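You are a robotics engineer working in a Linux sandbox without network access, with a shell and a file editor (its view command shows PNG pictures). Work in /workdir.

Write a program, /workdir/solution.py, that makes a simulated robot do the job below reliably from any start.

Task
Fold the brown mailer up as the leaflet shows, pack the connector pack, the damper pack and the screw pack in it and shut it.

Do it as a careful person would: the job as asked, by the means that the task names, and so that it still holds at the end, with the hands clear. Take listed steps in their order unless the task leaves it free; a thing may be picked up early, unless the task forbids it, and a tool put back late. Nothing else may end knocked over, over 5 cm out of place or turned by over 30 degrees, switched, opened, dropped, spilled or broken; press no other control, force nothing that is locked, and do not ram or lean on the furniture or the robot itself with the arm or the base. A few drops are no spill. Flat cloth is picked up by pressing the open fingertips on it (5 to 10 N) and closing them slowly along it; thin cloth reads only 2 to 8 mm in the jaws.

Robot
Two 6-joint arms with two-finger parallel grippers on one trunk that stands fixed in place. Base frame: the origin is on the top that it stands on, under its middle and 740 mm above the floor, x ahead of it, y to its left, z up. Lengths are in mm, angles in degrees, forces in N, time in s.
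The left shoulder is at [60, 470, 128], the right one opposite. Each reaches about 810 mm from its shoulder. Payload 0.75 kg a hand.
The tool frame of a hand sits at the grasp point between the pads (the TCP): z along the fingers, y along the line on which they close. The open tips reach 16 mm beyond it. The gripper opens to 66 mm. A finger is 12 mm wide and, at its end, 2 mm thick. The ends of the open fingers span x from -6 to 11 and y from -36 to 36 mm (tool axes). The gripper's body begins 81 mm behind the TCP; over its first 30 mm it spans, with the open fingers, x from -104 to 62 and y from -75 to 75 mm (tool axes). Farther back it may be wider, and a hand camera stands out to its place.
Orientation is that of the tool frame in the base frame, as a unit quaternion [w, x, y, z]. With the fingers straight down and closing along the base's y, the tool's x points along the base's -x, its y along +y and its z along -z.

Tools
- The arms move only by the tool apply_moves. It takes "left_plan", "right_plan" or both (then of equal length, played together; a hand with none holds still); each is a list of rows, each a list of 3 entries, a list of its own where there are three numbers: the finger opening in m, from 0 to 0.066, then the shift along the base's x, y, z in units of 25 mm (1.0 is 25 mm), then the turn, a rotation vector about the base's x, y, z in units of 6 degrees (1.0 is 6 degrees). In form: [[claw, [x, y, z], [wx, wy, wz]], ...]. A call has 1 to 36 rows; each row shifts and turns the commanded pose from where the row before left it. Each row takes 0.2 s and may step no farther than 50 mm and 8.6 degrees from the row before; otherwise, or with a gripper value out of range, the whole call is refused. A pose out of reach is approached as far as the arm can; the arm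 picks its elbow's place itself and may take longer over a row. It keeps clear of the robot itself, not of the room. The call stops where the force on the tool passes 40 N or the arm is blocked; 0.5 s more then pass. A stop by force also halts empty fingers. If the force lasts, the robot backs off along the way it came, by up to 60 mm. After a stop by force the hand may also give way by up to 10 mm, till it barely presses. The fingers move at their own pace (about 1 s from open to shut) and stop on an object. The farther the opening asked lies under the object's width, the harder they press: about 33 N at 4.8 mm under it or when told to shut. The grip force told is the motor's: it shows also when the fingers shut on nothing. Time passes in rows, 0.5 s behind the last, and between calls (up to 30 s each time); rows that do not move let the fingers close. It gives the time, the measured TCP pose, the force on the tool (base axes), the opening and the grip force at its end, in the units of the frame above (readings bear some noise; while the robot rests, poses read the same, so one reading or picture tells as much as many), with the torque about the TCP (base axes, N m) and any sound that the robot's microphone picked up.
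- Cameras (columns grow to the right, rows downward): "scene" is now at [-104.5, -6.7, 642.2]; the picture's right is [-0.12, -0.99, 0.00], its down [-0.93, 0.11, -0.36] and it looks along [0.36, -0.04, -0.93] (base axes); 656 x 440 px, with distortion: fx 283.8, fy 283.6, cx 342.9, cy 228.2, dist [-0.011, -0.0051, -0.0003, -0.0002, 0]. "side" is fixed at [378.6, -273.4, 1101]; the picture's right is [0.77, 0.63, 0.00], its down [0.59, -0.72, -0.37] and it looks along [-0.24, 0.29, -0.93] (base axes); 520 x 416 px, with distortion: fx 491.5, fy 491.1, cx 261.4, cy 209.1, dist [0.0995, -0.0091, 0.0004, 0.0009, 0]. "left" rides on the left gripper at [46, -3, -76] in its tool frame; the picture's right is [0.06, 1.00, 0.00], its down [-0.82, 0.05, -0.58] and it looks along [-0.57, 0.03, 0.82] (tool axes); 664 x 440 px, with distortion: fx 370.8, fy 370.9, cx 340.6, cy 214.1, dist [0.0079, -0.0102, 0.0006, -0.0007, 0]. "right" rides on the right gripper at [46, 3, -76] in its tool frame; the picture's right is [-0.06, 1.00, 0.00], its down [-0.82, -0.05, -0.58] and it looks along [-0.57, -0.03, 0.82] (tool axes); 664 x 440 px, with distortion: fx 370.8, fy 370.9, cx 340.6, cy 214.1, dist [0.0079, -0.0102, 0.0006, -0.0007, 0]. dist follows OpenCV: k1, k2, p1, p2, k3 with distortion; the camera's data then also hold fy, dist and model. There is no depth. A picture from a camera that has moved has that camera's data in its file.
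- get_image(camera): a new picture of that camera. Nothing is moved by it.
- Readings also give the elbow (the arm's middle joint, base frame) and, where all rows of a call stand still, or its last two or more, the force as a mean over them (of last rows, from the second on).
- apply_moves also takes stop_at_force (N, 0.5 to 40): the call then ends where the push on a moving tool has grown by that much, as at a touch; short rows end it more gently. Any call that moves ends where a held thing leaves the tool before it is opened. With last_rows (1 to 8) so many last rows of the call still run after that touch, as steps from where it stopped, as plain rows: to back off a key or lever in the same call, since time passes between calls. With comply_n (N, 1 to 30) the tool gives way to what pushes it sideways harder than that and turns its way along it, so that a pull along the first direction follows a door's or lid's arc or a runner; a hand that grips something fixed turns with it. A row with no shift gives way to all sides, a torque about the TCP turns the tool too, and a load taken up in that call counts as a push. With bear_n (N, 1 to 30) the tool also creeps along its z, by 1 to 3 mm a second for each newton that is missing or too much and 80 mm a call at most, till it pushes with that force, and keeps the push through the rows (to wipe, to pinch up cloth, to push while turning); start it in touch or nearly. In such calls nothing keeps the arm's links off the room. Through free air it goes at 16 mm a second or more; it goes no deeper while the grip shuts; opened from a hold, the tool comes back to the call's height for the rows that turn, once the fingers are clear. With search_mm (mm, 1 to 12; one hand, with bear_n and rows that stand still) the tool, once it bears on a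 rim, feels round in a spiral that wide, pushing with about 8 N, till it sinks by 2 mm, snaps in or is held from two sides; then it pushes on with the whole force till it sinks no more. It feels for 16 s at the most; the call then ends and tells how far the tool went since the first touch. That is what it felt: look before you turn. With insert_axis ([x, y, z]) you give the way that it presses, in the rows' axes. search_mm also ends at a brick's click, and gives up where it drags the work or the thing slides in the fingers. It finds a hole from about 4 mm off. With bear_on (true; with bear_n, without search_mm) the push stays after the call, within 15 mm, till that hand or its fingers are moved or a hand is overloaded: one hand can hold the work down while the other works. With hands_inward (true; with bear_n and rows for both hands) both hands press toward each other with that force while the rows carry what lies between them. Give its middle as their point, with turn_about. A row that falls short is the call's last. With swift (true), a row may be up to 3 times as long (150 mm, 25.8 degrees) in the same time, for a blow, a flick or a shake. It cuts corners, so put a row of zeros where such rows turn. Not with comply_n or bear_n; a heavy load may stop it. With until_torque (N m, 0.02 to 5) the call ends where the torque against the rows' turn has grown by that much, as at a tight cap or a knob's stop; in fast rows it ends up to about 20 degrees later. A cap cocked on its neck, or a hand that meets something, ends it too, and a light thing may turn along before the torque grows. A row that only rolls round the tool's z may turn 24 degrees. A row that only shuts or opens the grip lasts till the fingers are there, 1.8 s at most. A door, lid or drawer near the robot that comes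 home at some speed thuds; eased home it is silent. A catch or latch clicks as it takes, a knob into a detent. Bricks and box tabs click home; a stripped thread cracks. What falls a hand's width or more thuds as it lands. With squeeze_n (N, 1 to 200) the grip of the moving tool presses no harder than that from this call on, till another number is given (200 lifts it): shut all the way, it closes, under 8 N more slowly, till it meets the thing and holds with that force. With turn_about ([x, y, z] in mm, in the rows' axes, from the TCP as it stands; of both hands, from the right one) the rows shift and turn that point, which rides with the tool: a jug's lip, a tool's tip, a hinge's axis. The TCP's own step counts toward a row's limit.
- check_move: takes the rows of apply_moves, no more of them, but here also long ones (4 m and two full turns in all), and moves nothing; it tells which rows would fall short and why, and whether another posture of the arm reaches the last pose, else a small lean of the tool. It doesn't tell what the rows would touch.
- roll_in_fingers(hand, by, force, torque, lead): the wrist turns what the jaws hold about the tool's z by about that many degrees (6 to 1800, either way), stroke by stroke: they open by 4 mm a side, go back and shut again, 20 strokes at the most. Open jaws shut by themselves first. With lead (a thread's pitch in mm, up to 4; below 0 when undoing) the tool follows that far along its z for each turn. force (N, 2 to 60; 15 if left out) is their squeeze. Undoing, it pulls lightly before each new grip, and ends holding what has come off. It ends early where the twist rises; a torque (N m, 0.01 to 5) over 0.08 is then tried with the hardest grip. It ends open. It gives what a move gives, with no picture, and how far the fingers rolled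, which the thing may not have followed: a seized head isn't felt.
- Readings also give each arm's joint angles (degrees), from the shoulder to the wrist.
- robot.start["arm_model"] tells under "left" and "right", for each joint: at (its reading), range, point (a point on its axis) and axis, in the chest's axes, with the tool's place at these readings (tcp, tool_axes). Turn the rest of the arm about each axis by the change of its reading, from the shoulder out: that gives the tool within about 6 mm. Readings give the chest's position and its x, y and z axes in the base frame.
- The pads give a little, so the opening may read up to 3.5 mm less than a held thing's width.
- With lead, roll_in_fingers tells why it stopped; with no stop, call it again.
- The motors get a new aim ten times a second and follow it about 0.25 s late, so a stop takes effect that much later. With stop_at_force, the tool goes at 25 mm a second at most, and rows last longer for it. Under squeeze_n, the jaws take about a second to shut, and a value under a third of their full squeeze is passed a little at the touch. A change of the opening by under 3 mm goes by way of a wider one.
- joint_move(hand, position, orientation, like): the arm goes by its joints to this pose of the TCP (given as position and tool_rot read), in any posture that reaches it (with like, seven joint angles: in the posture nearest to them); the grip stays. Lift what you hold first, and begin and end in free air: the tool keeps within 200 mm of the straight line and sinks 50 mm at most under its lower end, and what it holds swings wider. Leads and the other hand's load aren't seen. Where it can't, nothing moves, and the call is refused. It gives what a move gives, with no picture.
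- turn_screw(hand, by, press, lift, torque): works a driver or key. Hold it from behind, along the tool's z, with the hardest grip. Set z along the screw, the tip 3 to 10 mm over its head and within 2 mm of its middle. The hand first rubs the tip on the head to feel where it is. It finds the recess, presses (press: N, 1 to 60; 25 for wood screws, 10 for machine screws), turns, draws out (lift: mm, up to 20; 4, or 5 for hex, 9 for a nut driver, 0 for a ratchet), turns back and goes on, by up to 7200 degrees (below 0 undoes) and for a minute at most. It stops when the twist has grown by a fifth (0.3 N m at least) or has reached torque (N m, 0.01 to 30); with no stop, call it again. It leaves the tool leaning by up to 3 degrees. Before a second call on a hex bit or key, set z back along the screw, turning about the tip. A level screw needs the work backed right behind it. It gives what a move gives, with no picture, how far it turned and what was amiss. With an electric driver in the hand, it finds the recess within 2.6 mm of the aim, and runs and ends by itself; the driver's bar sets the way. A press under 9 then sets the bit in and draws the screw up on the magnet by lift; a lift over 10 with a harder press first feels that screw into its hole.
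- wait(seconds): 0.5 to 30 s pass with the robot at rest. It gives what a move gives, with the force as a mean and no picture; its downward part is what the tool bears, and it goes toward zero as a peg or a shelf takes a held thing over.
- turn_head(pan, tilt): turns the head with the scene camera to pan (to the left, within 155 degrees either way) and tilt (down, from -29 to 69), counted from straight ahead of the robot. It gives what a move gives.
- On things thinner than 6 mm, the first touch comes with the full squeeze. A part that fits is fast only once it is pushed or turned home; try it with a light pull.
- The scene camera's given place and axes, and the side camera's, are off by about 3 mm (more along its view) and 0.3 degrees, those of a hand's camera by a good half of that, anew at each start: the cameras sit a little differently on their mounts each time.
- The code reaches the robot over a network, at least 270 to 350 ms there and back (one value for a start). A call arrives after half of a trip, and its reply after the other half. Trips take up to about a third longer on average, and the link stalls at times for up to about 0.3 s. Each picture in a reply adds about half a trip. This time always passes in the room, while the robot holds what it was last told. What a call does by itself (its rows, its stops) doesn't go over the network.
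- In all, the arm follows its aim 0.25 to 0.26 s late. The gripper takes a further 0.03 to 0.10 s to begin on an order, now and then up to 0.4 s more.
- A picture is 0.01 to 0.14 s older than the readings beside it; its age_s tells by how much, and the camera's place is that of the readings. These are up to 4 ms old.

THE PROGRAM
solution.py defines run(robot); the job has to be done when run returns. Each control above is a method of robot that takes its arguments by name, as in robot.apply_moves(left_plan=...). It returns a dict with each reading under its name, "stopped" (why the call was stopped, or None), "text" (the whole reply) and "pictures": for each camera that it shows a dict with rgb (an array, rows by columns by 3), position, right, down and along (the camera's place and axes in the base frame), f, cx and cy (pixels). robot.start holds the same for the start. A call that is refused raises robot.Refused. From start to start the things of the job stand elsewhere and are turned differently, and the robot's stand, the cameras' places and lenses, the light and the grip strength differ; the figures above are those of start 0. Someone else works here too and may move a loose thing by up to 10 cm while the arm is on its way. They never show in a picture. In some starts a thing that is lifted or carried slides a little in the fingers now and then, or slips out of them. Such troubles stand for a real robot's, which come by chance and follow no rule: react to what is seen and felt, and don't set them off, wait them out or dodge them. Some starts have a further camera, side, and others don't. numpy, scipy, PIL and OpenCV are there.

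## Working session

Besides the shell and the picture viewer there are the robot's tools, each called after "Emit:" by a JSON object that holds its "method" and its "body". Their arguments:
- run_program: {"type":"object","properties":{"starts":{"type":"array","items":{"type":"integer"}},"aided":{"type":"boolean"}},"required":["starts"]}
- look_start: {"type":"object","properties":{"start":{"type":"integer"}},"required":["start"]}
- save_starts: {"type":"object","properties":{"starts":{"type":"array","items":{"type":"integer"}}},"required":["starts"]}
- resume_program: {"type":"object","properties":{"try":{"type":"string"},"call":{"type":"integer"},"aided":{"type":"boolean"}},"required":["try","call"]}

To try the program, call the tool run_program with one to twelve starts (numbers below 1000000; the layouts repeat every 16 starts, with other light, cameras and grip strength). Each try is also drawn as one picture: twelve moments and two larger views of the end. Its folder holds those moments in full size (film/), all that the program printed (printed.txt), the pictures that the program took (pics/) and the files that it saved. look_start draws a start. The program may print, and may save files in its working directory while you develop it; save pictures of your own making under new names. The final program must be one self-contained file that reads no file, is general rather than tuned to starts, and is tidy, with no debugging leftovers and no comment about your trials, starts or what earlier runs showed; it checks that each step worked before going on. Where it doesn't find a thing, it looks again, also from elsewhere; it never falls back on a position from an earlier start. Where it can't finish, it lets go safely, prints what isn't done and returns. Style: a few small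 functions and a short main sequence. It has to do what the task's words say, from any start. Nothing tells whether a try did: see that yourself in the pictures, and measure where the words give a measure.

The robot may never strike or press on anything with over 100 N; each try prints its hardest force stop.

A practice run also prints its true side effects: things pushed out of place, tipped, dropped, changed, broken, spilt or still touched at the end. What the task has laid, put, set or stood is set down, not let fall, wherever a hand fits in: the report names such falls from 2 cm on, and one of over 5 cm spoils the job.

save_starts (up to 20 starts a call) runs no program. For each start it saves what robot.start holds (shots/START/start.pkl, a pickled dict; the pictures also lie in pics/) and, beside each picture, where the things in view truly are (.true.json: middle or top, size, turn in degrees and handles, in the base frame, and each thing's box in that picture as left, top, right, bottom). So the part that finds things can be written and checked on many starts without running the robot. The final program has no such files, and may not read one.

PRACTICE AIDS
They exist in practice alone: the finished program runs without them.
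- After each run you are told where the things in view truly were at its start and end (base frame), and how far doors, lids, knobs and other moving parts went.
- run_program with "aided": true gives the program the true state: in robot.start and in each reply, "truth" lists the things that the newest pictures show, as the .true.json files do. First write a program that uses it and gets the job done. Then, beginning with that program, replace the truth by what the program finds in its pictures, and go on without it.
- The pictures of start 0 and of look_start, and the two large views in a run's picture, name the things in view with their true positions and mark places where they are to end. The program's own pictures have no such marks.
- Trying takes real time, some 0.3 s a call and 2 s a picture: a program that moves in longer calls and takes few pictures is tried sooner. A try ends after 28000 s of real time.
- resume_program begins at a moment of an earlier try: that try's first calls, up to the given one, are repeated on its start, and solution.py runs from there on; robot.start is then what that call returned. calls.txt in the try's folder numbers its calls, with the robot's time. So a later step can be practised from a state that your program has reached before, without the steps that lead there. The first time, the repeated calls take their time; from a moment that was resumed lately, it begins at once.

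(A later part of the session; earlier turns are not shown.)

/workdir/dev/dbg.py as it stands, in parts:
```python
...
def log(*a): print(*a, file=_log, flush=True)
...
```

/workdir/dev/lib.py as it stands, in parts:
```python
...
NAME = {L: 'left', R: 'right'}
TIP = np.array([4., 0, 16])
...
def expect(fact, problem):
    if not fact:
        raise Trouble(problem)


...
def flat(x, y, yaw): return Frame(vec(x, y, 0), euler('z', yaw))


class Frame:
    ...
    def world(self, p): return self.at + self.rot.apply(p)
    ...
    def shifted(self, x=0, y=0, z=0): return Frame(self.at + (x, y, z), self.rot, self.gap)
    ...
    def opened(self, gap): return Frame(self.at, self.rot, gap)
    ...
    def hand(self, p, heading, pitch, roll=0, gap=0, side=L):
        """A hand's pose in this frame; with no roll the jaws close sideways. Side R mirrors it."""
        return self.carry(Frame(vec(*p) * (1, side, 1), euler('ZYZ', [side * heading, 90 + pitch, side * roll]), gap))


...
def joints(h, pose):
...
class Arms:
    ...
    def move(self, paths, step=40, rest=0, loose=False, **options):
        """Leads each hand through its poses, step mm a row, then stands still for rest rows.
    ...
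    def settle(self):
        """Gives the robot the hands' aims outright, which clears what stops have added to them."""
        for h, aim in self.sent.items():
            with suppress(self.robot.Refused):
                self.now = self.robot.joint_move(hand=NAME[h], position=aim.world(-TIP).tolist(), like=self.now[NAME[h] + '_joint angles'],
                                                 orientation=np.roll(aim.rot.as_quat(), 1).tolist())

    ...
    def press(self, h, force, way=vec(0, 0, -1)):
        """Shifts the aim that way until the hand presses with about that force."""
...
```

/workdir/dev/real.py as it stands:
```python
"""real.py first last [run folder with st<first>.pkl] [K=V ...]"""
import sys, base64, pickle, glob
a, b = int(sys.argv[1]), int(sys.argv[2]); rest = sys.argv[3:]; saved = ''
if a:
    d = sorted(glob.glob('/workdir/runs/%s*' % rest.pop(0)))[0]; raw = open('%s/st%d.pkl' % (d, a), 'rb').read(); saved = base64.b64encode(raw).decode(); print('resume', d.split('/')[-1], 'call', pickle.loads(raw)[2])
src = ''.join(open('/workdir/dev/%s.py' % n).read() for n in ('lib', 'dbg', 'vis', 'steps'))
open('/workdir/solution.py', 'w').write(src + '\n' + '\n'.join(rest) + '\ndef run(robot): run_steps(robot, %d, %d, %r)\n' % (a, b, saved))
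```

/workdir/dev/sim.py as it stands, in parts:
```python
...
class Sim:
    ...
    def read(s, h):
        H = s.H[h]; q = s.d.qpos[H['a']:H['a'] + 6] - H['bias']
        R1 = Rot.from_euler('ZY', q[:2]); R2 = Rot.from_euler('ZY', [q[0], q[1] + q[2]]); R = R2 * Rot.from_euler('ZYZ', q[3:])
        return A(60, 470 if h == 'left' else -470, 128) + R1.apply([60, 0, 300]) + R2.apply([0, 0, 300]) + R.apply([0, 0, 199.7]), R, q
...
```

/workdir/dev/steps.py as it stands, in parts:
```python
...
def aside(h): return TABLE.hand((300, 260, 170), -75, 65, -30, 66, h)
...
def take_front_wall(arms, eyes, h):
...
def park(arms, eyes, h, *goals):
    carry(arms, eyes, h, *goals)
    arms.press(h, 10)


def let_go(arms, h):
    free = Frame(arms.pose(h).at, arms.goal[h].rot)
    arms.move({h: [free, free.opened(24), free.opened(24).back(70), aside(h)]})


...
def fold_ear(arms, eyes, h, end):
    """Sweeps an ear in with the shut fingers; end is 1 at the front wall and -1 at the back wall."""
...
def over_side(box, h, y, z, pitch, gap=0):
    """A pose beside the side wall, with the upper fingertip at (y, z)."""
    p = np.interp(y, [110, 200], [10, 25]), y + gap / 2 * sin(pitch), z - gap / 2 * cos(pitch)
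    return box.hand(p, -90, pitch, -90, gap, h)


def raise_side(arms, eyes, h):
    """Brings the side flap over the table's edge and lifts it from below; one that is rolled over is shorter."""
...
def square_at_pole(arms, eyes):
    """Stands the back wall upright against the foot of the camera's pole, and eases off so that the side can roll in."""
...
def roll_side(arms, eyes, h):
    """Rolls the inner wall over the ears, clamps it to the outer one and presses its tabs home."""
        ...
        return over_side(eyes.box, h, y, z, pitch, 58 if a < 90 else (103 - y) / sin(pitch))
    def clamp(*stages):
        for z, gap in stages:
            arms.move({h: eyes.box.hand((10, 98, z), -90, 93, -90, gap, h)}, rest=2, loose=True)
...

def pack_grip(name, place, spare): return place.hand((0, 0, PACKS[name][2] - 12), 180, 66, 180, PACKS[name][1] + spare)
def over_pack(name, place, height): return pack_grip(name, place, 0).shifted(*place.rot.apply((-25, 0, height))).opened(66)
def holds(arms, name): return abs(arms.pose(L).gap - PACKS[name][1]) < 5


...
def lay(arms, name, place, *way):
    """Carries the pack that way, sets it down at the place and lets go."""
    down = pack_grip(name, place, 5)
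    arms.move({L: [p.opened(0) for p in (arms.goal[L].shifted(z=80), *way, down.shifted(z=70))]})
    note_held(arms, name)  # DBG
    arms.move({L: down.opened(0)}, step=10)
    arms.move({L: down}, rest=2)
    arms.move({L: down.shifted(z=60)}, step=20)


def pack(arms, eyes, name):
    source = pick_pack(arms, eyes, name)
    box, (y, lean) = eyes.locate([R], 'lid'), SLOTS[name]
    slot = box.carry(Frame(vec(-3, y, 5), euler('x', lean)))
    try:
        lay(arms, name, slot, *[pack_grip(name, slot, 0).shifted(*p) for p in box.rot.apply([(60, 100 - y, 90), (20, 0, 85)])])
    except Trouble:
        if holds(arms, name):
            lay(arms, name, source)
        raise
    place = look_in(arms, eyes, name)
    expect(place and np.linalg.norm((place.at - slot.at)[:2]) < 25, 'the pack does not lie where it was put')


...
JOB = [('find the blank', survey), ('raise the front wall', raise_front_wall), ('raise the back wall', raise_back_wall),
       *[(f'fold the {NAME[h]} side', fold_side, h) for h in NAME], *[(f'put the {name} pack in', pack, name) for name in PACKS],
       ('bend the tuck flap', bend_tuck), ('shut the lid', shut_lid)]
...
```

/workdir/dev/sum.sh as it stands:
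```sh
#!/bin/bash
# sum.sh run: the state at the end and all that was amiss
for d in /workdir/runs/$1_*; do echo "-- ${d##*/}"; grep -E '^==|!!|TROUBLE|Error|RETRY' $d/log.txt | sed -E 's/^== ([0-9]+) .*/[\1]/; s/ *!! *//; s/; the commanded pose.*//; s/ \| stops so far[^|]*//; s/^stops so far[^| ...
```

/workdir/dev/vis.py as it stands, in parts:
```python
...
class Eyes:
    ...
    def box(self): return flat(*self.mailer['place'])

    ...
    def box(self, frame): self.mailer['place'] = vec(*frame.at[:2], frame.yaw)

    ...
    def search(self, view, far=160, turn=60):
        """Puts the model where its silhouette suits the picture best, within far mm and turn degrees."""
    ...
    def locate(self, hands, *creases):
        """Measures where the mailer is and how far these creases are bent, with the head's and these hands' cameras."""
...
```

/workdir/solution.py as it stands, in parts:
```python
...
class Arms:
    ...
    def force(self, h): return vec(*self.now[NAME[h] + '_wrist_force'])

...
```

```bash
cd /workdir/dev && python - <<'E'
s=open('steps.py').read()
a=s.index("    def clamp(*stages)"); b=s.index("def pack_grip")
s=s[:a]+'''    above = over_side(eyes.box, h, 90, 100, 30)
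    arms.move({h: [roll(a) for a in (20, 45, 70, 90, 110, 130, 150, 160)]}, step=8, loose=True)
    eyes.mailer['inner', h] = 100
    for z, gap in ((15, 22), (20, 14), (26, 8), (10, 8), (5, 8), (0, 8), (-5, 8), (10, 26), (90, 26)):
        if gap > 8 or not arms.clicks:
            arms.move({h: eyes.box.hand((10, 98, z), -90, 93, -90, gap, h)}, rest=2, loose=True)
    arms.move({h: [above, over_side(eyes.box, h, 78, 75, 30)]})
    arms.move({h: over_side(eyes.box, h, 78, 59, 30)}, step=8)
    arms.press(h, 16)
    arms.move({h: [above, aside(h)]})
    expect(arms.clicks, 'the tabs did not click home')


def fold_side(arms, eyes, h):
    eyes.locate(NAME, 'front', 'back', ('outer', h), ('inner', h))
    take_front_wall(arms, eyes, -h)
    if eyes.mailer['outer', h] + eyes.mailer['inner', h] < 30:
        fold_ear(arms, eyes, h, 1)
        fold_ear(arms, eyes, h, -1)
    if not arms.clicks:
        raise_side(arms, eyes, h)
        if h == L:
            square_at_pole(arms, eyes)
        roll_side(arms, eyes, h)
    eyes.mailer.update({(name, h): 90 for name in ('front ear', 'back ear', 'outer', 'top', 'inner')}, back=86)
    park(arms, eyes, -h, flat(240, -20, 10) if h == L else flat(210, -20, 35))
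    let_go(arms, -h)
    arms.settle()
    arms.clicks = 0


'''+s[b:]
open('steps.py','w').write(s)
E
cat > /tmp/x.py <<'E'
def probe(arms, eyes):
    old = arms.sent[L]
    for y in (338, 360):
      place = flat(62, y, -99).shifted(z=12)
      for roll in (180, 0):
        for pitch in (100, 90, 80, 72, 66, 55):
            out = []
            for dx, z in ((0, 0), (0, 30), (0, 60), (0, 90), (25, 90)):
                new = place.hand((-dx, 0, 6 + z), 180, pitch, roll, 52)
                r = arms.robot.check_move(left_plan=[[.052, ((new.world(-TIP) - old.world(-TIP)) / 25).tolist(), ((new.rot * old.rot.inv()).as_rotvec(degrees=True) / 6).tolist()]])
                m = re.search(r'short by ([\d.]+)', r['text']); out.append('%s%s(%d)' % (m[1] if m else 'ok', 'b' * ('body' in r['text']), joints(L, new)[1]))
            log(y, roll, pitch, *out)
    log(r['text'][:600])
JOB[7] = ('probe', probe)
E
python real.py 7 7 048_start17 "SNAP=None" "$(cat /tmp/x.py)"; ls /workdir/runs/048_start17/film /workdir/runs/048_start17/pics | tail -8; cat clear.py | head -30
```

```text
resume 048_start17 call 248
302_left.json
302_left.png
315_scene.json
315_scene.png
317_left.json
317_left.png
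319_left.json
319_left.png
"""least distance of the left hand and forearm from the packs and the board of any layout, per step"""
import sys, os, json, glob; os.chdir('/workdir/dev'); sys.path.insert(0, '.')
exec(''.join(open(n + '.py').read() for n in ('lib', 'dbg')))
from sim import HAND, FINGER
P = np.vstack([np.stack(np.meshgrid(*np.linspace(v.min(0), v.max(0), 5).T), -1).reshape(-1, 3) for v in HAND.values()] + [FINGER, FINGER * (1, -1, 1)]) - TIP
things = []
for i in range(16):
    T = {}
    for f in glob.glob('/workdir/shots/%d/pics/*true.json' % i):
        j = json.load(open(f)); T.update({t['name']: t for t in (j if isinstance(j, list) else j.get('things', j))})
    things += [(i, n, flat(*t['centre'][:2], t['yaw']).shifted(z=t['centre'][2]), vec(*t['size']) / 2) for n, t in T.items() if 'pack' in n or 'board' in n]
best = {}
for e in pickle.load(open('/tmp/hist.pkl', 'rb')):
    if e[0] == 'step': step = e[1]
    if e[0] == 'row' and e[1] == L:
        W = forward(L, e[2]).world(P)
        best[step] = min([best.get(step, (999,))] + [(round(np.linalg.norm(np.maximum(abs(F.local(W + (45 * (i == 15 and step in (3, 5)), 0, 0))) - s, 0), axis=1).min()), i, n) for i, n, F, s in things])
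print(best)
```

Emit:
{"method": "resume_program", "body": {"try": "048_start17", "call": 248}}

```text
start 17: the program ran to its end; ended at 497 s after 120 calls; force stops 0; side effects: none; picture: runs/049_start17/film.png
truly, at the start (base frame, mm): brown mailer middle [180.0, -43.0, 2.0], turned 66.0 degrees; connector pack middle [141.0, 334.0, 28.0], turned 86.0 degrees; brown mailer inside top [177.0, -41.0, 3.0], turned 66.0 degrees; damper pack middle [220.0, 330.0, 23.0], turned 91.0 degrees; screw pack middle [62.0, 338.0, 22.0], turned 81.0 degrees; parts board middle [138.0, 334.0, 6.0], turned 87.0 degrees; brown mailer right inner wall middle [262.0, 139.0, 2.0], turned to 0.0 degrees (shut 90.0, open 0.0); brown mailer left front ear middle [212.0, -190.0, 2.0], turned to -0.0 degrees (shut 90.0, open 0.0); brown mailer right wall top middle [248.0, 107.0, 2.0], turned to 0.0 degrees (shut 90.0, open 0.0)
truly, at the end (base frame, mm): brown mailer middle [216.0, -16.0, 2.0], turned 125.0 degrees; connector pack middle [239.0, -59.0, 19.0], turned -144.0 degrees; brown mailer inside top [213.0, -18.0, 3.0], turned 125.0 degrees; damper pack middle [207.0, -14.0, 14.0], turned -145.0 degrees; screw pack middle [62.0, 338.0, 22.0], turned 81.0 degrees; brown mailer left lid wing middle [218.0, -150.0, 121.0], turned to 0.7 degrees (shut 90.0, open 0.0); brown mailer left wall top middle [271.0, -94.0, 64.0], turned to 92.1 degrees (shut 90.0, open 0.0); brown mailer left back ear middle [244.0, -113.0, 32.0], turned to 89.5 degrees (shut 90.0, open 0.0); brown mailer left outer wall middle [273.0, -97.0, 33.0], turned to 89.5 degrees (shut 90.0, open 0.0); brown mailer left inner wall middle [269.0, -91.0, 33.0], turned to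 87.3 degrees (shut 90.0, open 0.0); brown mailer left front ear middle [299.0, -74.0, 33.0], turned to 89.5 degrees (shut 90.0, open 0.0); parts board middle [138.0, 334.0, 6.0], turned 87.0 degrees; brown mailer tuck flap middle [136.0, -72.0, 202.0], turned to 0.2 degrees (shut 90.0, open 0.0); brown mailer lid middle [154.0, -59.0, 120.0], turned to -13.9 degrees (shut 90.0, open 0.0); brown mailer right front ear middle [190.0, 82.0, 33.0], turned to 89.5 degrees (shut 90.0, open 0.0); brown mailer right wall top middle [162.0, 62.0, 64.0], turned to 91.5 degrees (shut 90.0, open 0.0)
truly, parts that move: brown mailer right inner wall turns from 90 (shut) to 0 (open) degrees: 0 at the start, 0 to 109.9 on the way, 87.9 at the end; brown mailer left front ear turns from 90 (shut) to 0 (open) degrees: -0 at the start, -1.4 to 163.1 on the way, 89.5 at the end; brown mailer right wall top turns from 90 (shut) to 0 (open) degrees: 0 at the start, 0 to 98.5 on the way, 91.5 at the end; brown mailer front wall turns from 90 (shut) to 0 (open) degrees: 0 at the start, 0 to 96.6 on the way, 86.9 at the end; brown mailer right outer wall turns from 90 (shut) to 0 (open) degrees: -0 at the start, -0.7 to 90.4 on the way, 89.5 at the end; brown mailer left wall top turns from 90 (shut) to 0 (open) degrees: 0 at the start, 0 to 98.9 on the way, 92.1 at the end; brown mailer left outer wall turns from 90 (shut) to 0 (open) degrees: -0 at the start, -0 to 90.4 on the way, 89.5 at the end; brown mailer left inner wall turns from 90 (shut) to 0 (open) degrees: 0 at the start, 0 to 110.3 on the way, 87.3 at the end
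```

```bash
cd /workdir/runs; cat 049_start17/log.txt | cut -c1-400; ls 048_start17/pics | tail -4
```

```text
== 7 probe call 248 Lbe=90 Lfe=90 Liw=88 Low=90 Lwt=92 Rbe=90 Rfe=90 Riw=87 Row=90 Rwt=92 bw=89 fw=87 lid=-14 box=216,-16,2/35/0
338 180 100 39.0b(-41) 6.0b(-46) ok(-49) ok(-51) ok(-58)
338 180 90 22.0b(-30) ok(-36) ok(-39) ok(-42) ok(-48)
338 180 80 ok(-20) ok(-26) ok(-30) ok(-32) ok(-38)
338 180 72 ok(-13) ok(-18) ok(-22) ok(-25) ok(-31)
338 180 66 ok(-7) ok(-13) ok(-17) ok(-20) ok(-25)
338 180 55 ok(1) ok(-3) ok(-7) ok(-11) ok(-16)
338 0 100 77.0b(-43) 49.0b(-49) 6.0b(-52) ok(-53) ok(-60)
338 0 90 66.0b(-32) 41.0b(-38) ok(-41) ok(-44) ok(-50)
338 0 80 58.0b(-22) 26.0b(-28) ok(-32) ok(-34) ok(-40)
338 0 72 46.0b(-15) ok(-20) ok(-24) ok(-27) ok(-33)
338 0 66 ok(-9) ok(-14) ok(-19) ok(-22) ok(-27)
338 0 55 ok(0) ok(-5) ok(-9) ok(-13) ok(-18)
360 180 100 61.0b(-49) 44.0b(-54) 25.0b(-56) ok(-57) ok(-64)
360 180 90 52.0b(-37) 38.0b(-42) 25.0b(-45) ok(-47) ok(-54)
360 180 80 41.0b(-26) 32.0b(-31) 27.0b(-35) ok(-38) ok(-44)
360 180 72 28.0b(-17) 28.0b(-23) 25.0b(-27) ok(-30) ok(-36)
360 180 66 31.0b(-11) 29.0b(-17) 27.0b(-21) ok(-25) ok(-30)
360 180 55 31.0b(-1) 29.0b(-7) 27.0b(-11) ok(-15) ok(-20)
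360 0 100 100.0b(-52) 67.0b(-57) 45.0b(-59) ok(-60) ok(-67)
360 0 90 94.0b(-39) 62.0b(-44) 39.0b(-48) ok(-49) ok(-56)
360 0 80 87.0b(-28) 59.0b(-33) 36.0b(-37) ok(-40) ok(-46)
360 0 72 78.0b(-19) 56.0b(-25) 35.0b(-29) ok(-32) ok(-38)
360 0 66 70.0b(-13) 54.0b(-19) 34.0b(-23) ok(-27) ok(-32)
360 0 55 64.0b(-3) 51.0b(-9) 33.0b(-13) ok(-17) ok(-22)
every row is in reach
== end call 368 Lbe=90 Lfe=90 Liw=88 Low=90 Lwt=92 Rbe=90 Rfe=90 Riw=87 Row=90 Rwt=92 bw=89 fw=87 lid=-14 box=216,-16,2/35/0
317_left.json
317_left.png
319_left.json
319_left.png
```

View /workdir/runs/048_start17/pics/319_left.png

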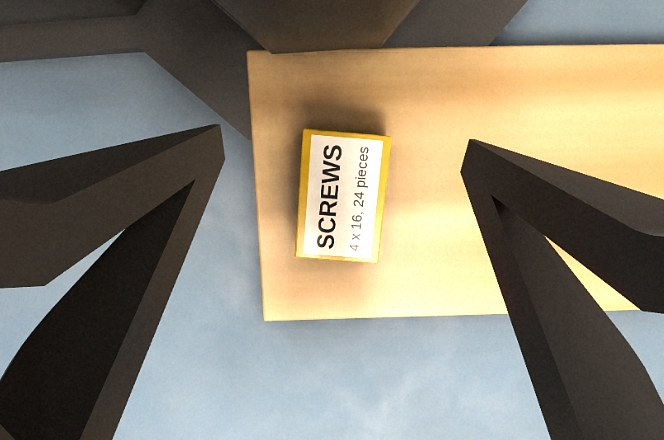

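```bash
cd /workdir/dev && python - <<'E'
s=open('steps.py').read()
a=s.index("def over_pack"); b=s.index("def holds")
s=s[:a]+s[b:]
s=s.replace("over_pack(name, place, height)","pack_grip(name, place, 0).shifted(z=height).opened(66)")
open('steps.py','w').write(s)
E
cat > /tmp/x.py <<'E'
def probe(arms, eyes):
    old = arms.sent[L]; out = []
    for y in range(340, 360, 3):
        new = flat(62, y, -99).shifted(z=12).hand((0, 0, 0), 180, 66, 180, 52)
        r = arms.robot.check_move(left_plan=[[.052, ((new.world(-TIP) - old.world(-TIP)) / 25).tolist(), ((new.rot * old.rot.inv()).as_rotvec(degrees=True) / 6).tolist()]])
        out.append((y, 'body' in r['text']))
    log(out); pack(arms, eyes, 'screw')
JOB[7] = ('probe', probe)
E
python real.py 7 9 048_start17 "SNAP=None" "$(cat /tmp/x.py)"; cd ../runs; for s in 18 26; do awk '/^== 5/,/^== 8/' 048_start$s/log.txt | grep -E 'pack|floor|held|!!' | cut -c1-110; done;  awk '/^== 7/,/^== 8/' 048_start26/log.txt | cut -c1-110; ../dev/sum.sh 048 100 | sed 's/stopped in row [0-9]* ([a-z ]*): the held thing left the tool/~/g' | cut -c1-600
```

```text
resume 048_start17 call 248
== 5 put the connector pack in call 202 Lbe=90 Lfe=90 Liw=87 Low=90 Lwt=92 Rbe=90 Rfe=90 Riw=87 Row=90 Rwt=92 
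  pack 1 connector scene true 116,256,28/106/0 fit 3.1 err -2 -2 0
  pack 2 connector left true 116,256,28/106/0 fit 7.4 err -6 -3 1
  pack 3 connector left true 116,256,28/106/0 fit 7.7 err -6 -3 1
  floor [109.7 252.5  12.6]
  held [-2.9 -1.4  4. ] 7
  pack 4 connector left true 239,-61,19/-144/0 fit 4.8 err -4 4 1
== 6 put the damper pack in call 223 Lbe=90 Lfe=90 Liw=87 Low=90 Lwt=92 Rbe=90 Rfe=90 Riw=87 Row=90 Rwt=92 bw=
  pack 5 damper scene true 191,279,23/111/0 fit 1.9 err -1 -1 1
  pack 6 damper left true 191,279,23/111/0 fit 1.5 err -4 -1 1
  pack 7 damper left true 191,279,23/111/0 fit 2.7 err -4 -1 1
  floor [187.2 278.2  12.4]
  held [-2.1 -2.1 -1.7] 8
  pack 8 damper left true 208,-16,14/-144/0 fit 4.7 err -3 2 -0
== 7 put the screw pack in call 244 Lbe=90 Lfe=90 Liw=87 Low=90 Lwt=92 Rbe=90 Rfe=90 Riw=87 Row=90 Rwt=92 bw=8
  pack 9 screw scene true 40,232,22/101/0 fit 3.0 err -1 -1 0
  pack 10 screw left true 40,232,22/101/0 fit 6.4 err -5 -3 0
  pack 11 screw left true 40,232,22/101/0 fit 6.4 err -5 -3 0
  floor [ 34.9 228.8  13. ]
  held [-0.8 -1.  -0. ] 8
  pack 12 screw left true 178,22,13/-145/0 fit 3.4 err -0 -1 1
== 5 put the connector pack in call 204 Lbe=90 Lfe=90 Liw=86 Low=90 Lwt=93 Rbe=90 Rfe=90 Riw=86 Row=90 Rwt=93 
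  pack 1 connector scene true 158,262,28/86/0 fit 2.5 err 3 -1 -1
  pack 2 connector left true 158,262,28/86/0 fit 7.2 err 1 -1 -1
  pack 3 connector left true 158,262,28/86/0 fit 7.4 err -0 -1 -0
  floor [158.  261.2  12.6]
  held [ 2.7 -0.6  5.9] 8
  pack 4 connector left true 234,-64,19/-143/0 fit 5.4 err 2 4 1
== 6 put the damper pack in call 225 Lbe=90 Lfe=90 Liw=86 Low=90 Lwt=93 Rbe=90 Rfe=90 Riw=86 Row=90 Rwt=93 bw=
  pack 5 damper scene true 236,257,23/91/0 fit 2.6 err 4 -0 0
  pack 6 damper left true 236,257,23/91/0 fit 2.5 err 4 0 -1
  pack 7 damper left true 236,257,23/91/0 fit 2.5 err 4 -0 -1
  floor [239.8 257.   12. ]
  held [3.5 0.1 1. ] 8
  pack 8 damper left true 206,-21,14/-145/0 fit 6.1 err 4 2 -0
== 7 put the screw pack in call 247 Lbe=90 Lfe=90 Liw=86 Low=90 Lwt=93 Rbe=90 Rfe=90 Riw=86 Row=90 Rwt=93 bw=8
  pack 9 screw scene true 79,267,22/81/0 fit 3.2 err 4 -1 -0
  pack 10 screw left true 79,267,22/81/0 fit 3.3 err 2 -1 -0
  pack 11 screw left true 79,267,22/81/0 fit 2.1 err 3 -0 -1
  floor [ 81.6 266.6  13.1]
  held [ 4.1 -0.3  1.3] 8
  pack 12 screw left true 179,17,13/-144/0 fit 3.0 err 6 -1 -0
== 7 put the screw pack in call 247 Lbe=90 Lfe=90 Liw=86 Low=90 Lwt=93 Rbe=90 Rfe=90 Riw=86 Row=90 Rwt=93 bw=8
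455 l(231 184 169) e(-1 0 -1) r0 F(2 -2 1) g66 | 
  pack 9 screw scene true 79,267,22/81/0 fit 3.2 err 4 -1 -0
459 l(77 333 122) e(1 1 0) r0 F(0 0 2) g66 | 
  pack 10 screw left true 79,267,22/81/0 fit 3.3 err 2 -1 -0
461 l(73 334 102) e(-1 1 0) r0 F(0 0 1) g66 | 
  pack 11 screw left true 79,267,22/81/0 fit 2.1 err 3 -0 -1
466 l(57 315 20) e(0 1 1) r0 F(-1 0 1) g52 | 
467 l(57 315 16) e(0 1 0) r0 F(0 0 2) g52 | 
468 l(57 315 15) e(0 1 2) r0 F(-1 0 12) g52 | 
  floor [ 81.6 266.6  13.1]
469 l(57 315 21) e(-1 0 0) r0 F(1 0 -2) g52 | 
471 l(56 314 22) e(-1 0 1) r0 F(0 0 0) g39 | 
  see 24 [217.2 -22.8  35.2] err [2.2 1.2 0.2] lid -15(-14) q 0.94 0.53
478 l(-2 56 83) e(-1 3 0) r1 F(0 3 0) g39 | 
  held [ 4.1 -0.3  1.3] 8
481 l(-4 52 17) e(-3 0 4) r1 F(1 1 6) g39 | 
484 l(-4 50 15) e(-3 0 2) r1 F(1 0 2) g45 | box=215,-21,2/36/0
485 l(-1 49 69) e(0 0 -4) r0 F(1 -2 -2) g45 | box=214,-20,2/36/0 tabR(90.6 1.4)
487 l(12 22 91) e(1 -1 -4) r0 F(-1 -5 -1) g66 | 
  pack 12 screw left true 179,17,13/-144/0 fit 3.0 err 6 -1 -0
491 l(233 176 170) e(-1 0 0) r0 F(1 -2 0) g66 | 
== 8 bend the tuck flap call 268 Lbe=90 Lfe=90 Liw=86 Low=90 Lwt=93 Rbe=90 Rfe=90 Riw=86 Row=90 Rwt=93 bw=86 f
-- 048_start16
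[0] [1] [2] [3] ~ ~ heard: click, click RETRY the hand found nothing to press on RETRY the hand found nothing to press on RETRY the tabs did not click home TROUBLE gave up == end call 235 Lbe=90 Lfe=90 Liw=87 Low=90 Lwt=92 bw=91 fw=88 lid=-13 box=82,-76,2/-40/0 
-- 048_start17
[0] [1] [2] [3] ~ ~ heard: click, click [4] ~ heard: click, click [5] [6] [7] joints {1: array([-80.8, -28.2, 135.7,   5. ,  92.1,  14.9])} left hand out of reach, approached as far as the arm can: row 2 (row 2: the arm would meet the robot RETRY a pose is out of reach joints {1: array([-80.8, -28.2, 135.7,   5. ,  92.1,  14.9])} left hand out of reach, approached as far as the arm can: row 2 (row 2: the arm would meet the robot RETRY a pose is out of reach joints {1: array([-80.8, -28.1, 135.7,   5. ,  92.1,  15. ])} left hand out of reach, approached as far as the arm can: row 2 (row 2: the 
-- 048_start18
[0] [1] [2] [3] ~ ~ ~ heard: click, click [4] ~ heard: click, click [5] [6] [7] [8] [9] joints {1: array([-73.6, -28.2, 136.5, -10.8,  26.2,  29.1])} ~ == end call 318 Lbe=90 Lfe=90 Liw=87 Llw=89 Low=90 Lwt=92 Rbe=90 Rfe=90 Riw=88 Rlw=89 Row=90 Rwt=92  
-- 048_start22
[0] [1] [2] [3] ~ ~ heard: click, click RETRY the hand found nothing to press on RETRY the tabs did not click home RETRY the tabs did not click home TROUBLE gave up == end call 245 Lbe=90 Lfe=90 Liw=87 Low=90 Lwt=92 bw=91 fw=88 lid=-13 box=81,-78,2/-40/0 
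-- 048_start26
[0] [1] [2] [3] heard: click, click [4] heard: click, click [5] [6] [7] [8] [9] joints {1: array([-76.5, -28.7, 137.5,   0.7,  26. ,  11.4])} == end call 321 Lbe=90 Lfe=90 Liw=87 Llw=89 Low=90 Lwt=93 Rbe=90 Rfe=90 Riw=87 Rlw=89 Row=90 Rwt=93  
-- 048_start27
[0] [1] [2] [3] heard: click, click RETRY the hand found nothing to press on RETRY the tabs did not click home RETRY the tabs did not click home TROUBLE gave up == end call 237 Lbe=90 Lfe=90 Liw=86 Low=90 Lwt=93 bw=91 fw=88 lid=-13 box=81,-77,2/-40/0 
-- 048_start28
[0] [1] [2] [3] heard: click, click RETRY the hand found nothing to press on RETRY the tabs did not click home RETRY the hand found nothing to press on TROUBLE gave up == end call 236 Lbe=90 Lfe=90 Liw=90 Low=90 Lwt=89 bw=91 fw=88 lid=-14 box=81,-78,2/-40/0 
-- 048_start31
[0] [1] joints {-1: array([ 15.7,  68.6,  34.8,  51. , 118.6, -58.2])} joints {-1: array([ 15.7,  68.6,  34.8,  51. , 118.6, -58.2])} [2] [3] heard: click, click RETRY the hand found nothing to press on RETRY the tabs did not click home RETRY the hand found nothing to press on TROUBLE gave up == end call 237 Lbe=90 Lfe=90 Liw=92 Low=90 Lwt=87 bw=86 fw=88 lid=-8 box=83,-82,2/-39/0 
```

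Emit:
{"method": "resume_program", "body": {"try": "048_start17", "call": 248, "aided": true}}

```text
start 17: the program ran to its end; ended at 608 s after 81 calls; force stops 0; side effects: none; picture: runs/050_start17/film.png
truly, at the start (base frame, mm): brown mailer middle [180.0, -43.0, 2.0], turned 66.0 degrees; connector pack middle [141.0, 334.0, 28.0], turned 86.0 degrees; brown mailer inside top [177.0, -41.0, 3.0], turned 66.0 degrees; damper pack middle [220.0, 330.0, 23.0], turned 91.0 degrees; screw pack middle [62.0, 338.0, 22.0], turned 81.0 degrees; parts board middle [138.0, 334.0, 6.0], turned 87.0 degrees; brown mailer right inner wall middle [262.0, 139.0, 2.0], turned to 0.0 degrees (shut 90.0, open 0.0); brown mailer left front ear middle [212.0, -190.0, 2.0], turned to -0.0 degrees (shut 90.0, open 0.0); brown mailer right wall top middle [248.0, 107.0, 2.0], turned to 0.0 degrees (shut 90.0, open 0.0)
truly, at the end (base frame, mm): brown mailer middle [113.0, -12.0, 2.0], turned 91.0 degrees; connector pack middle [109.0, -62.0, 19.0], turned -178.0 degrees; damper pack middle [106.0, -9.0, 14.0], turned 179.0 degrees; screw pack middle [120.0, 40.0, 13.0], turned 176.0 degrees; parts board middle [138.0, 334.0, 6.0], turned 87.0 degrees; brown mailer left wall top middle [114.0, -107.0, 64.0], turned to 91.7 degrees (shut 90.0, open 0.0); brown mailer left outer wall middle [114.0, -110.0, 33.0], turned to 89.6 degrees (shut 90.0, open 0.0); brown mailer right wall top middle [111.0, 83.0, 64.0], turned to 91.1 degrees (shut 90.0, open 0.0); brown mailer left inner wall middle [114.0, -103.0, 33.0], turned to 87.6 degrees (shut 90.0, open 0.0); brown mailer left lid wing middle [112.0, -99.0, 39.0], turned to 89.0 degrees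 (shut 90.0, open 0.0); brown mailer right outer wall middle [111.0, 87.0, 33.0], turned to 89.6 degrees (shut 90.0, open 0.0); brown mailer right inner wall middle [111.0, 80.0, 33.0], turned to 88.3 degrees (shut 90.0, open 0.0); brown mailer right lid wing middle [110.0, 75.0, 39.0], turned to 89.0 degrees (shut 90.0, open 0.0); brown mailer front wall middle [174.0, -11.0, 33.0], turned to 86.8 degrees (shut 90.0, open 0.0); brown mailer tuck flap middle [169.0, -11.0, 32.0], turned to 87.0 degrees (shut 90.0, open 0.0); brown mailer lid middle [111.0, -12.0, 62.0], turned to 92.4 degrees (shut 90.0, open 0.0)
truly, parts that move: brown mailer right inner wall turns from 90 (shut) to 0 (open) degrees: 0 at the start, 0 to 88.3 on the way, 88.3 at the end; brown mailer left front ear turns from 90 (shut) to 0 (open) degrees: -0 at the start, -0 to 89.5 on the way, 89.5 at the end; brown mailer right wall top turns from 90 (shut) to 0 (open) degrees: 0 at the start, 0 to 91.5 on the way, 91.1 at the end; brown mailer left lid wing turns from 90 (shut) to 0 (open) degrees: 0.7 at the start, 0.6 to 90.4 on the way, 89 at the end; brown mailer left wall top turns from 90 (shut) to 0 (open) degrees: 92.1 at the start, 91.7 to 92.1 on the way, 91.7 at the end; brown mailer left outer wall turns from 90 (shut) to 0 (open) degrees: 89.5 at the start, 89.5 to 89.6 on the way, 89.6 at the end; brown mailer left inner wall turns from 90 (shut) to 0 (open) degrees: 87.3 at the start, 87.3 to 87.6 on the way, 87.6 at the end; brown mailer tuck flap turns from 90 (shut) to 0 (open) degrees: 0.2 at the start, -5.6 to 121 on the way, 87 at the end
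```

```bash
cd /workdir/runs; head -24 050_start17/log.txt | cut -c1-130; cd ../dev; python real.py 0 9 "SNAP=None"
```

```text
== 7 probe call 248 Lbe=90 Lfe=90 Liw=88 Low=90 Lwt=92 Rbe=90 Rfe=90 Riw=87 Row=90 Rwt=92 bw=89 fw=87 lid=-14 box=216,-16,2/35/0
[(340, False), (343, False), (346, False), (349, False), (352, False), (355, True), (358, True)]
458 l(228 179 170) e(1 1 0) r0 F(0 -2 0) g66 |  tabL(90.7 1.6) tabR(90.7 1.5)
  pack 1 screw scene true 62,338,22/81/0 fit 3.1 err 2 -4 -0
462 l(76 374 121) e(0 1 -1) r0 F(0 -1 1) g66 | 
  pack 2 screw left true 62,338,22/81/0 fit 2.5 err -1 -5 -0
464 l(72 377 102) e(-1 2 0) r0 F(0 0 2) g66 | 
  pack 3 screw left true 62,338,22/81/0 fit 2.0 err -1 -5 -0
469 l(74 376 20) e(0 1 1) r0 F(0 -1 2) g52 | 
470 l(74 375 16) e(0 0 0) r0 F(0 0 1) g52 | 
471 l(74 375 15) e(0 1 2) r0 F(-2 0 21) g52 | 
  floor [ 61.4 333.4  13.3]
472 l(74 375 21) e(0 0 0) r0 F(0 0 -2) g52 | 
474 l(74 375 22) e(0 0 1) r0 F(0 1 0) g39 | 
  see 0 [215.3 -20.2  34.6] err [-0.7 -4.2 -0.4] lid -10(-14) q 0.94 0.54
482 l(-6 53 82) e(-1 3 -1) r1 F(-1 2 -1) g39 | 
  held [-5.3  1.5  1.3] 37
485 l(2 51 25) e(0 -4 12) r1 F(2 0 14) g39 | box=214,-24,2/36/0
487 l(0 49 17) e(0 -1 4) r1 F(1 -1 6) g45 | box=213,-19,2/37/0
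489 l(2 50 71) e(1 1 -2) r1 F(0 -1 -1) g45 | box=212,-18,2/38/0
490 l(13 22 94) e(0 -1 -1) r1 F(-1 -4 0) g66 | 
  pack 4 screw left true 186,27,13/-147/0 fit 2.7 err 0 -5 -0
495 l(240 165 171) e(0 0 1) r0 F(1 -2 1) g66 | 
== 8 bend the tuck flap call 276 Lbe=90 Lfe=90 Liw=88 Low=90 Lwt=92 Rbe=90 Rfe=90 Riw=87 Row=90 Rwt=92 bw=89 fw=87 lid=-14 box=212
```

View /workdir/runs/048_start26/film.png

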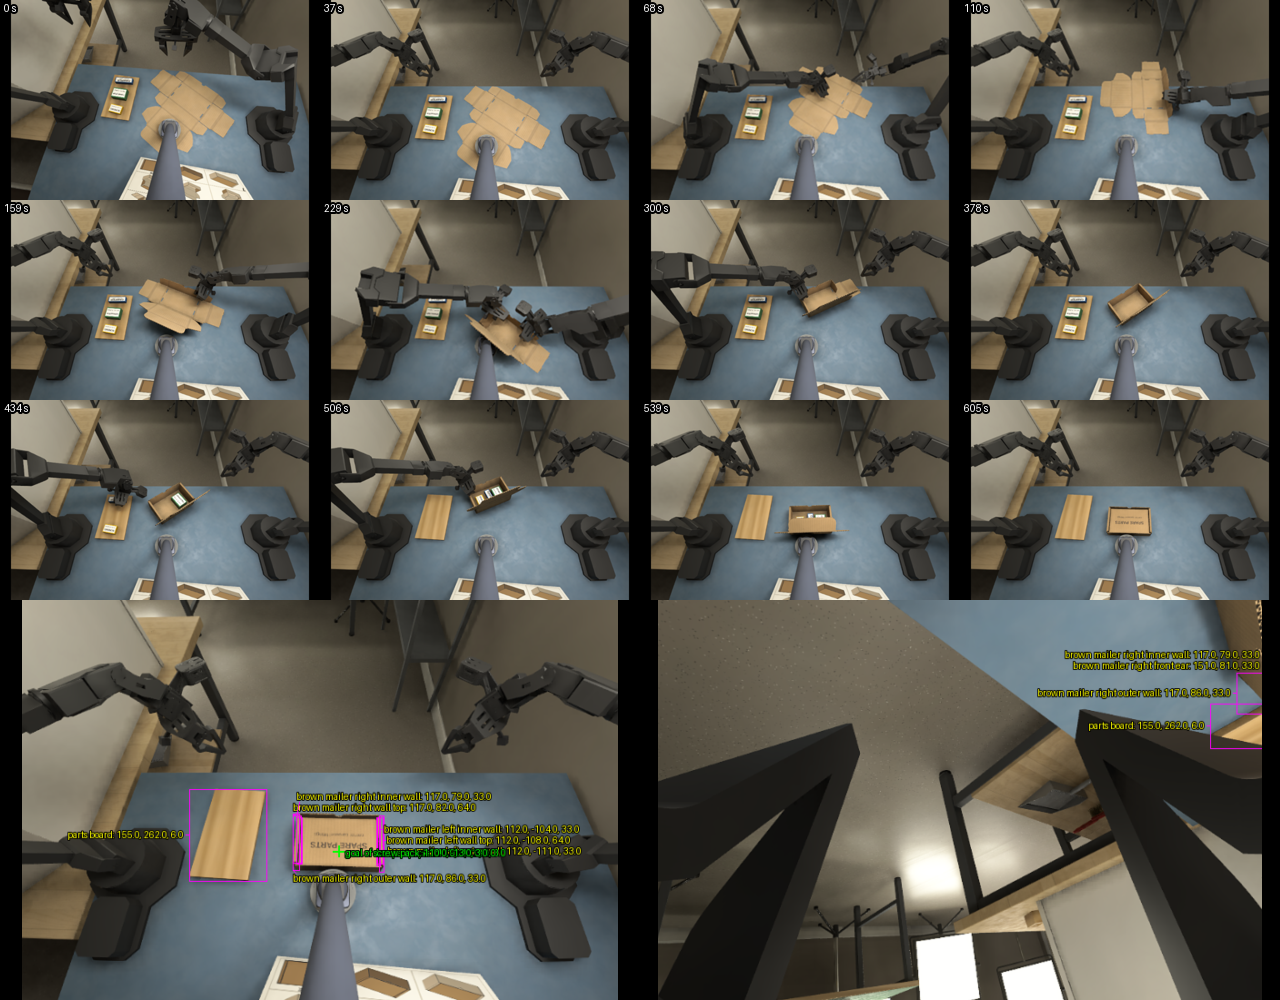

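```bash
cd /workdir/dev && python - <<'E'
s=open('steps.py').read()
s=s.replace('''    arms.move({L: down.opened(0)}, step=10)
    arms.move({L: down}, rest=2)
''','''    for z in (18, 8, 0):
        if arms.force(L)[2] < 12:
            arms.move({L: down.shifted(z=z).opened(0)}, step=10)
    arms.move({L: arms.goal[L].opened(down.gap)}, rest=2)
''').replace("[(60, 100 - y, 90), (20, 0, 85)]","[(60, 100 - y, 100), (20, 0, 95)]")
open('steps.py','w').write(s)
E
cat > build.py <<'E'
import re
head = '''"""Folds the brown mailer, packs the three packs in it and shuts it.

Lengths are in mm and angles in degrees. The mailer's frame lies under the middle of its base, with x toward its front wall.
L and R name the hands and the mailer's sides, and are the sign of their y.
"""
'''
src = head + ''.join(open('/workdir/dev/%s.py' % n).read() for n in ('lib', 'vis', 'steps'))
src = ''.join(l for l in src.splitlines(True) if '# DBG' not in l)
compile(src, 'solution.py', 'exec'); open('/workdir/solution.py', 'w').write(src); print(len(src.splitlines()), 'lines')
E
python real.py 0 9 "SNAP=None"
```

```text
(no output)
```

Emit:
{"method": "run_program", "body": {"starts": [32,35,36,38,39,41,43,44,45,46,47,29], "aided": true}}

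```text
start 32: the program ran to its end; ended at 592 s after 319 calls; force stops 0; side effects: none; picture: runs/051_start32/film.png
truly, at the start (base frame, mm): brown mailer middle [172.0, -87.0, 2.0], turned 66.0 degrees; connector pack middle [107.0, 291.0, 28.0], turned 103.0 degrees; brown mailer inside top [169.0, -85.0, 3.0], turned 66.0 degrees; damper pack middle [183.0, 309.0, 23.0], turned 108.0 degrees; screw pack middle [30.0, 272.0, 22.0], turned 98.0 degrees; brown mailer left front ear middle [204.0, -234.0, 2.0], turned to -0.0 degrees (shut 90.0, open 0.0); parts board middle [104.0, 290.0, 6.0], turned 104.0 degrees; brown mailer left inner wall middle [91.0, -268.0, 2.0], turned to 0.0 degrees (shut 90.0, open 0.0); brown mailer left wall top middle [105.0, -237.0, 2.0], turned to 0.0 degrees (shut 90.0, open 0.0); brown mailer front wall middle [255.0, -124.0, 2.0], turned to 0.0 degrees (shut 90.0, open 0.0); brown mailer left outer wall middle [119.0, -205.0, 2.0], turned to -0.0 degrees (shut 90.0, open 0.0)
truly, at the end (base frame, mm): brown mailer middle [114.0, -12.0, 2.0], turned 90.0 degrees; connector pack middle [115.0, -60.0, 19.0], turned -178.0 degrees; brown mailer inside top [110.0, -13.0, 3.0], turned 90.0 degrees; screw pack middle [112.0, 40.0, 13.0], turned -179.0 degrees; parts board middle [104.0, 290.0, 6.0], turned 104.0 degrees; brown mailer left front ear middle [149.0, -107.0, 33.0], turned to 89.5 degrees (shut 90.0, open 0.0); brown mailer left wall top middle [115.0, -108.0, 64.0], turned to 91.9 degrees (shut 90.0, open 0.0); brown mailer right front ear middle [147.0, 83.0, 33.0], turned to 89.5 degrees (shut 90.0, open 0.0); brown mailer left outer wall middle [115.0, -111.0, 33.0], turned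 to 89.6 degrees (shut 90.0, open 0.0); brown mailer right wall top middle [113.0, 83.0, 65.0], turned to 90.0 degrees (shut 90.0, open 0.0); brown mailer left inner wall middle [114.0, -104.0, 33.0], turned to 87.4 degrees (shut 90.0, open 0.0); brown mailer left lid wing middle [113.0, -100.0, 39.0], turned to 89.0 degrees (shut 90.0, open 0.0); brown mailer right outer wall middle [113.0, 86.0, 33.0], turned to 89.5 degrees (shut 90.0, open 0.0); brown mailer right inner wall middle [113.0, 79.0, 34.0], turned to 89.4 degrees (shut 90.0, open 0.0); brown mailer right lid wing middle [111.0, 75.0, 39.0], turned to 89.0 degrees (shut 90.0, open 0.0); brown mailer front wall middle [174.0, -12.0, 33.0], turned to 87.0 degrees (shut 90.0, open 0.0)
truly, parts that move: brown mailer left front ear turns from 90 (shut) to 0 (open) degrees: -0 at the start, -0.9 to 163.4 on the way, 89.5 at the end; brown mailer left inner wall turns from 90 (shut) to 0 (open) degrees: 0 at the start, 0 to 109.7 on the way, 87.4 at the end; brown mailer left wall top turns from 90 (shut) to 0 (open) degrees: 0 at the start, 0 to 99.1 on the way, 91.9 at the end; brown mailer front wall turns from 90 (shut) to 0 (open) degrees: 0 at the start, 0 to 98.3 on the way, 87 at the end; brown mailer left outer wall turns from 90 (shut) to 0 (open) degrees: -0 at the start, -0 to 90.4 on the way, 89.6 at the end; brown mailer right inner wall turns from 90 (shut) to 0 (open) degrees: 0 at the start, 0 to 109.4 on the way, 89.4 at the end; brown mailer right wall top turns from 90 (shut) to 0 (open) degrees: 0 at the start, 0 to 98.6 on the way, 90 at the end; brown mailer right outer wall turns from 90 (shut) to 0 (open) degrees: -0 at the start, -0.4 to 90.4 on the way, 89.5 at the end

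start 35: the program ran to its end; ended at 611 s after 325 calls; force stops 0; side effects: none; picture: runs/051_start35/film.png
truly, at the start (base frame, mm): brown mailer middle [179.0, -29.0, 2.0], turned 78.0 degrees; connector pack middle [126.0, 269.0, 28.0], turned 99.0 degrees; brown mailer inside top [175.0, -29.0, 3.0], turned 78.0 degrees; damper pack middle [204.0, 282.0, 23.0], turned 104.0 degrees; screw pack middle [48.0, 256.0, 22.0], turned 94.0 degrees; parts board middle [123.0, 268.0, 6.0], turned 100.0 degrees; brown mailer left front ear middle [241.0, -166.0, 2.0], turned to -0.0 degrees (shut 90.0, open 0.0); brown mailer right inner wall middle [220.0, 166.0, 2.0], turned to 0.0 degrees (shut 90.0, open 0.0); brown mailer left inner wall middle [138.0, -224.0, 2.0], turned to 0.0 degrees (shut 90.0, open 0.0); brown mailer left wall top middle [145.0, -191.0, 2.0], turned to 0.0 degrees (shut 90.0, open 0.0); brown mailer right wall top middle [212.0, 132.0, 2.0], turned to 0.0 degrees (shut 90.0, open 0.0); brown mailer left outer wall middle [152.0, -157.0, 2.0], turned to -0.0 degrees (shut 90.0, open 0.0)
truly, at the end (base frame, mm): brown mailer middle [115.0, -15.0, 2.0], turned 90.0 degrees; connector pack middle [112.0, -61.0, 19.0], turned -178.0 degrees; brown mailer inside top [111.0, -15.0, 3.0], turned 90.0 degrees; damper pack middle [111.0, -10.0, 14.0], turned 179.0 degrees; screw pack middle [114.0, 38.0, 13.0], turned 178.0 degrees; parts board middle [123.0, 269.0, 6.0], turned 100.0 degrees; brown mailer left front ear middle [148.0, -110.0, 33.0], turned to 89.5 degrees (shut 90.0, open 0.0); brown mailer left wall top middle [114.0, -110.0, 64.0], turned to 91.9 degrees (shut 90.0, open 0.0); brown mailer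 left outer wall middle [114.0, -113.0, 33.0], turned to 89.6 degrees (shut 90.0, open 0.0); brown mailer right front ear middle [150.0, 80.0, 33.0], turned to 89.5 degrees (shut 90.0, open 0.0); brown mailer left inner wall middle [114.0, -106.0, 33.0], turned to 87.4 degrees (shut 90.0, open 0.0); brown mailer left lid wing middle [112.0, -102.0, 39.0], turned to 89.0 degrees (shut 90.0, open 0.0); brown mailer right wall top middle [116.0, 81.0, 64.0], turned to 91.8 degrees (shut 90.0, open 0.0); brown mailer right outer wall middle [116.0, 84.0, 33.0], turned to 89.6 degrees (shut 90.0, open 0.0); brown mailer right inner wall middle [115.0, 77.0, 33.0], turned to 87.6 degrees (shut 90.0, open 0.0); brown mailer right lid wing middle [114.0, 73.0, 39.0], turned to 89.0 degrees (shut 90.0, open 0.0)
truly, parts that move: brown mailer left front ear turns from 90 (shut) to 0 (open) degrees: -0 at the start, -1.4 to 162.4 on the way, 89.5 at the end; brown mailer right inner wall turns from 90 (shut) to 0 (open) degrees: 0 at the start, 0 to 109.3 on the way, 87.6 at the end; brown mailer left inner wall turns from 90 (shut) to 0 (open) degrees: 0 at the start, 0 to 111.4 on the way, 87.4 at the end; brown mailer left wall top turns from 90 (shut) to 0 (open) degrees: 0 at the start, 0 to 99.1 on the way, 91.9 at the end; brown mailer right wall top turns from 90 (shut) to 0 (open) degrees: 0 at the start, 0 to 99.3 on the way, 91.8 at the end; brown mailer left outer wall turns from 90 (shut) to 0 (open) degrees: -0 at the start, -0 to 90.4 on the way, 89.6 at the end; brown mailer right outer wall turns from 90 (shut) to 0 (open) degrees: -0 at the start, -0.5 to 90.4 on the way, 89.6 at the end; brown mailer right front ear turns from 90 (shut) to 0 (open) degrees: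 -0 at the start, -0.9 to 162.5 on the way, 89.5 at the end

start 36: the program ran to its end; ended at 610 s after 322 calls; force stops 0; side effects: none; picture: runs/051_start36/film.png
truly, at the start (base frame, mm): brown mailer middle [181.0, -98.0, 2.0], turned 110.0 degrees; connector pack middle [136.0, 288.0, 28.0], turned 95.0 degrees; brown mailer inside top [178.0, -99.0, 3.0], turned 110.0 degrees; damper pack middle [215.0, 297.0, 23.0], turned 100.0 degrees; screw pack middle [58.0, 279.0, 22.0], turned 90.0 degrees; brown mailer left inner wall middle [249.0, -285.0, 2.0], turned to 0.0 degrees (shut 90.0, open 0.0); brown mailer left wall top middle [238.0, -253.0, 2.0], turned to 0.0 degrees (shut 90.0, open 0.0); brown mailer left front ear middle [307.0, -181.0, 2.0], turned to -0.0 degrees (shut 90.0, open 0.0); brown mailer left outer wall middle [226.0, -220.0, 2.0], turned to -0.0 degrees (shut 90.0, open 0.0); parts board middle [133.0, 288.0, 6.0], turned 96.0 degrees; brown mailer left back ear middle [139.0, -242.0, 2.0], turned to 0.0 degrees (shut 90.0, open 0.0)
truly, at the end (base frame, mm): brown mailer middle [114.0, -15.0, 2.0], turned 89.0 degrees; connector pack middle [112.0, -63.0, 19.0], turned 180.0 degrees; brown mailer inside top [110.0, -15.0, 3.0], turned 89.0 degrees; damper pack middle [111.0, -13.0, 14.0], turned 178.0 degrees; screw pack middle [113.0, 37.0, 13.0], turned 178.0 degrees; parts board middle [133.0, 288.0, 6.0], turned 96.0 degrees; brown mailer left front ear middle [147.0, -111.0, 33.0], turned to 89.5 degrees (shut 90.0, open 0.0); brown mailer left wall top middle [113.0, -110.0, 65.0], turned to 90.0 degrees (shut 90.0, open 0.0); brown mailer right front ear middle [150.0, 79.0,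 33.0], turned to 89.5 degrees (shut 90.0, open 0.0); brown mailer left outer wall middle [113.0, -114.0, 33.0], turned to 89.5 degrees (shut 90.0, open 0.0); brown mailer right wall top middle [116.0, 80.0, 64.0], turned to 92.3 degrees (shut 90.0, open 0.0); brown mailer left inner wall middle [113.0, -107.0, 34.0], turned to 89.4 degrees (shut 90.0, open 0.0); brown mailer left lid wing middle [110.0, -103.0, 39.0], turned to 89.0 degrees (shut 90.0, open 0.0); brown mailer right outer wall middle [116.0, 83.0, 33.0], turned to 89.5 degrees (shut 90.0, open 0.0); brown mailer right inner wall middle [116.0, 76.0, 33.0], turned to 87.1 degrees (shut 90.0, open 0.0); brown mailer right lid wing middle [112.0, 72.0, 39.0], turned to 89.0 degrees (shut 90.0, open 0.0)
truly, parts that move: brown mailer left inner wall turns from 90 (shut) to 0 (open) degrees: 0 at the start, 0 to 110 on the way, 89.4 at the end; brown mailer left wall top turns from 90 (shut) to 0 (open) degrees: 0 at the start, 0 to 99.1 on the way, 90 at the end; brown mailer left front ear turns from 90 (shut) to 0 (open) degrees: -0 at the start, -0.7 to 163 on the way, 89.5 at the end; brown mailer left outer wall turns from 90 (shut) to 0 (open) degrees: -0 at the start, -0 to 90.4 on the way, 89.5 at the end; brown mailer left back ear turns from 90 (shut) to 0 (open) degrees: 0 at the start, -3 to 157.1 on the way, 89.5 at the end; brown mailer front wall turns from 90 (shut) to 0 (open) degrees: 0 at the start, 0 to 99.7 on the way, 86.8 at the end; brown mailer right front ear turns from 90 (shut) to 0 (open) degrees: -0 at the start, -0.7 to 164 on the way, 89.5 at the end; brown mailer back wall turns from 90 (shut) to 0 (open) degrees: -0 at the start, -0.1 to 136.1 on the way, 88.8 at the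 end

start 38: the program ran to its end; ended at 606 s after 316 calls; force stops 0; side effects: none; picture: runs/051_start38/film.png
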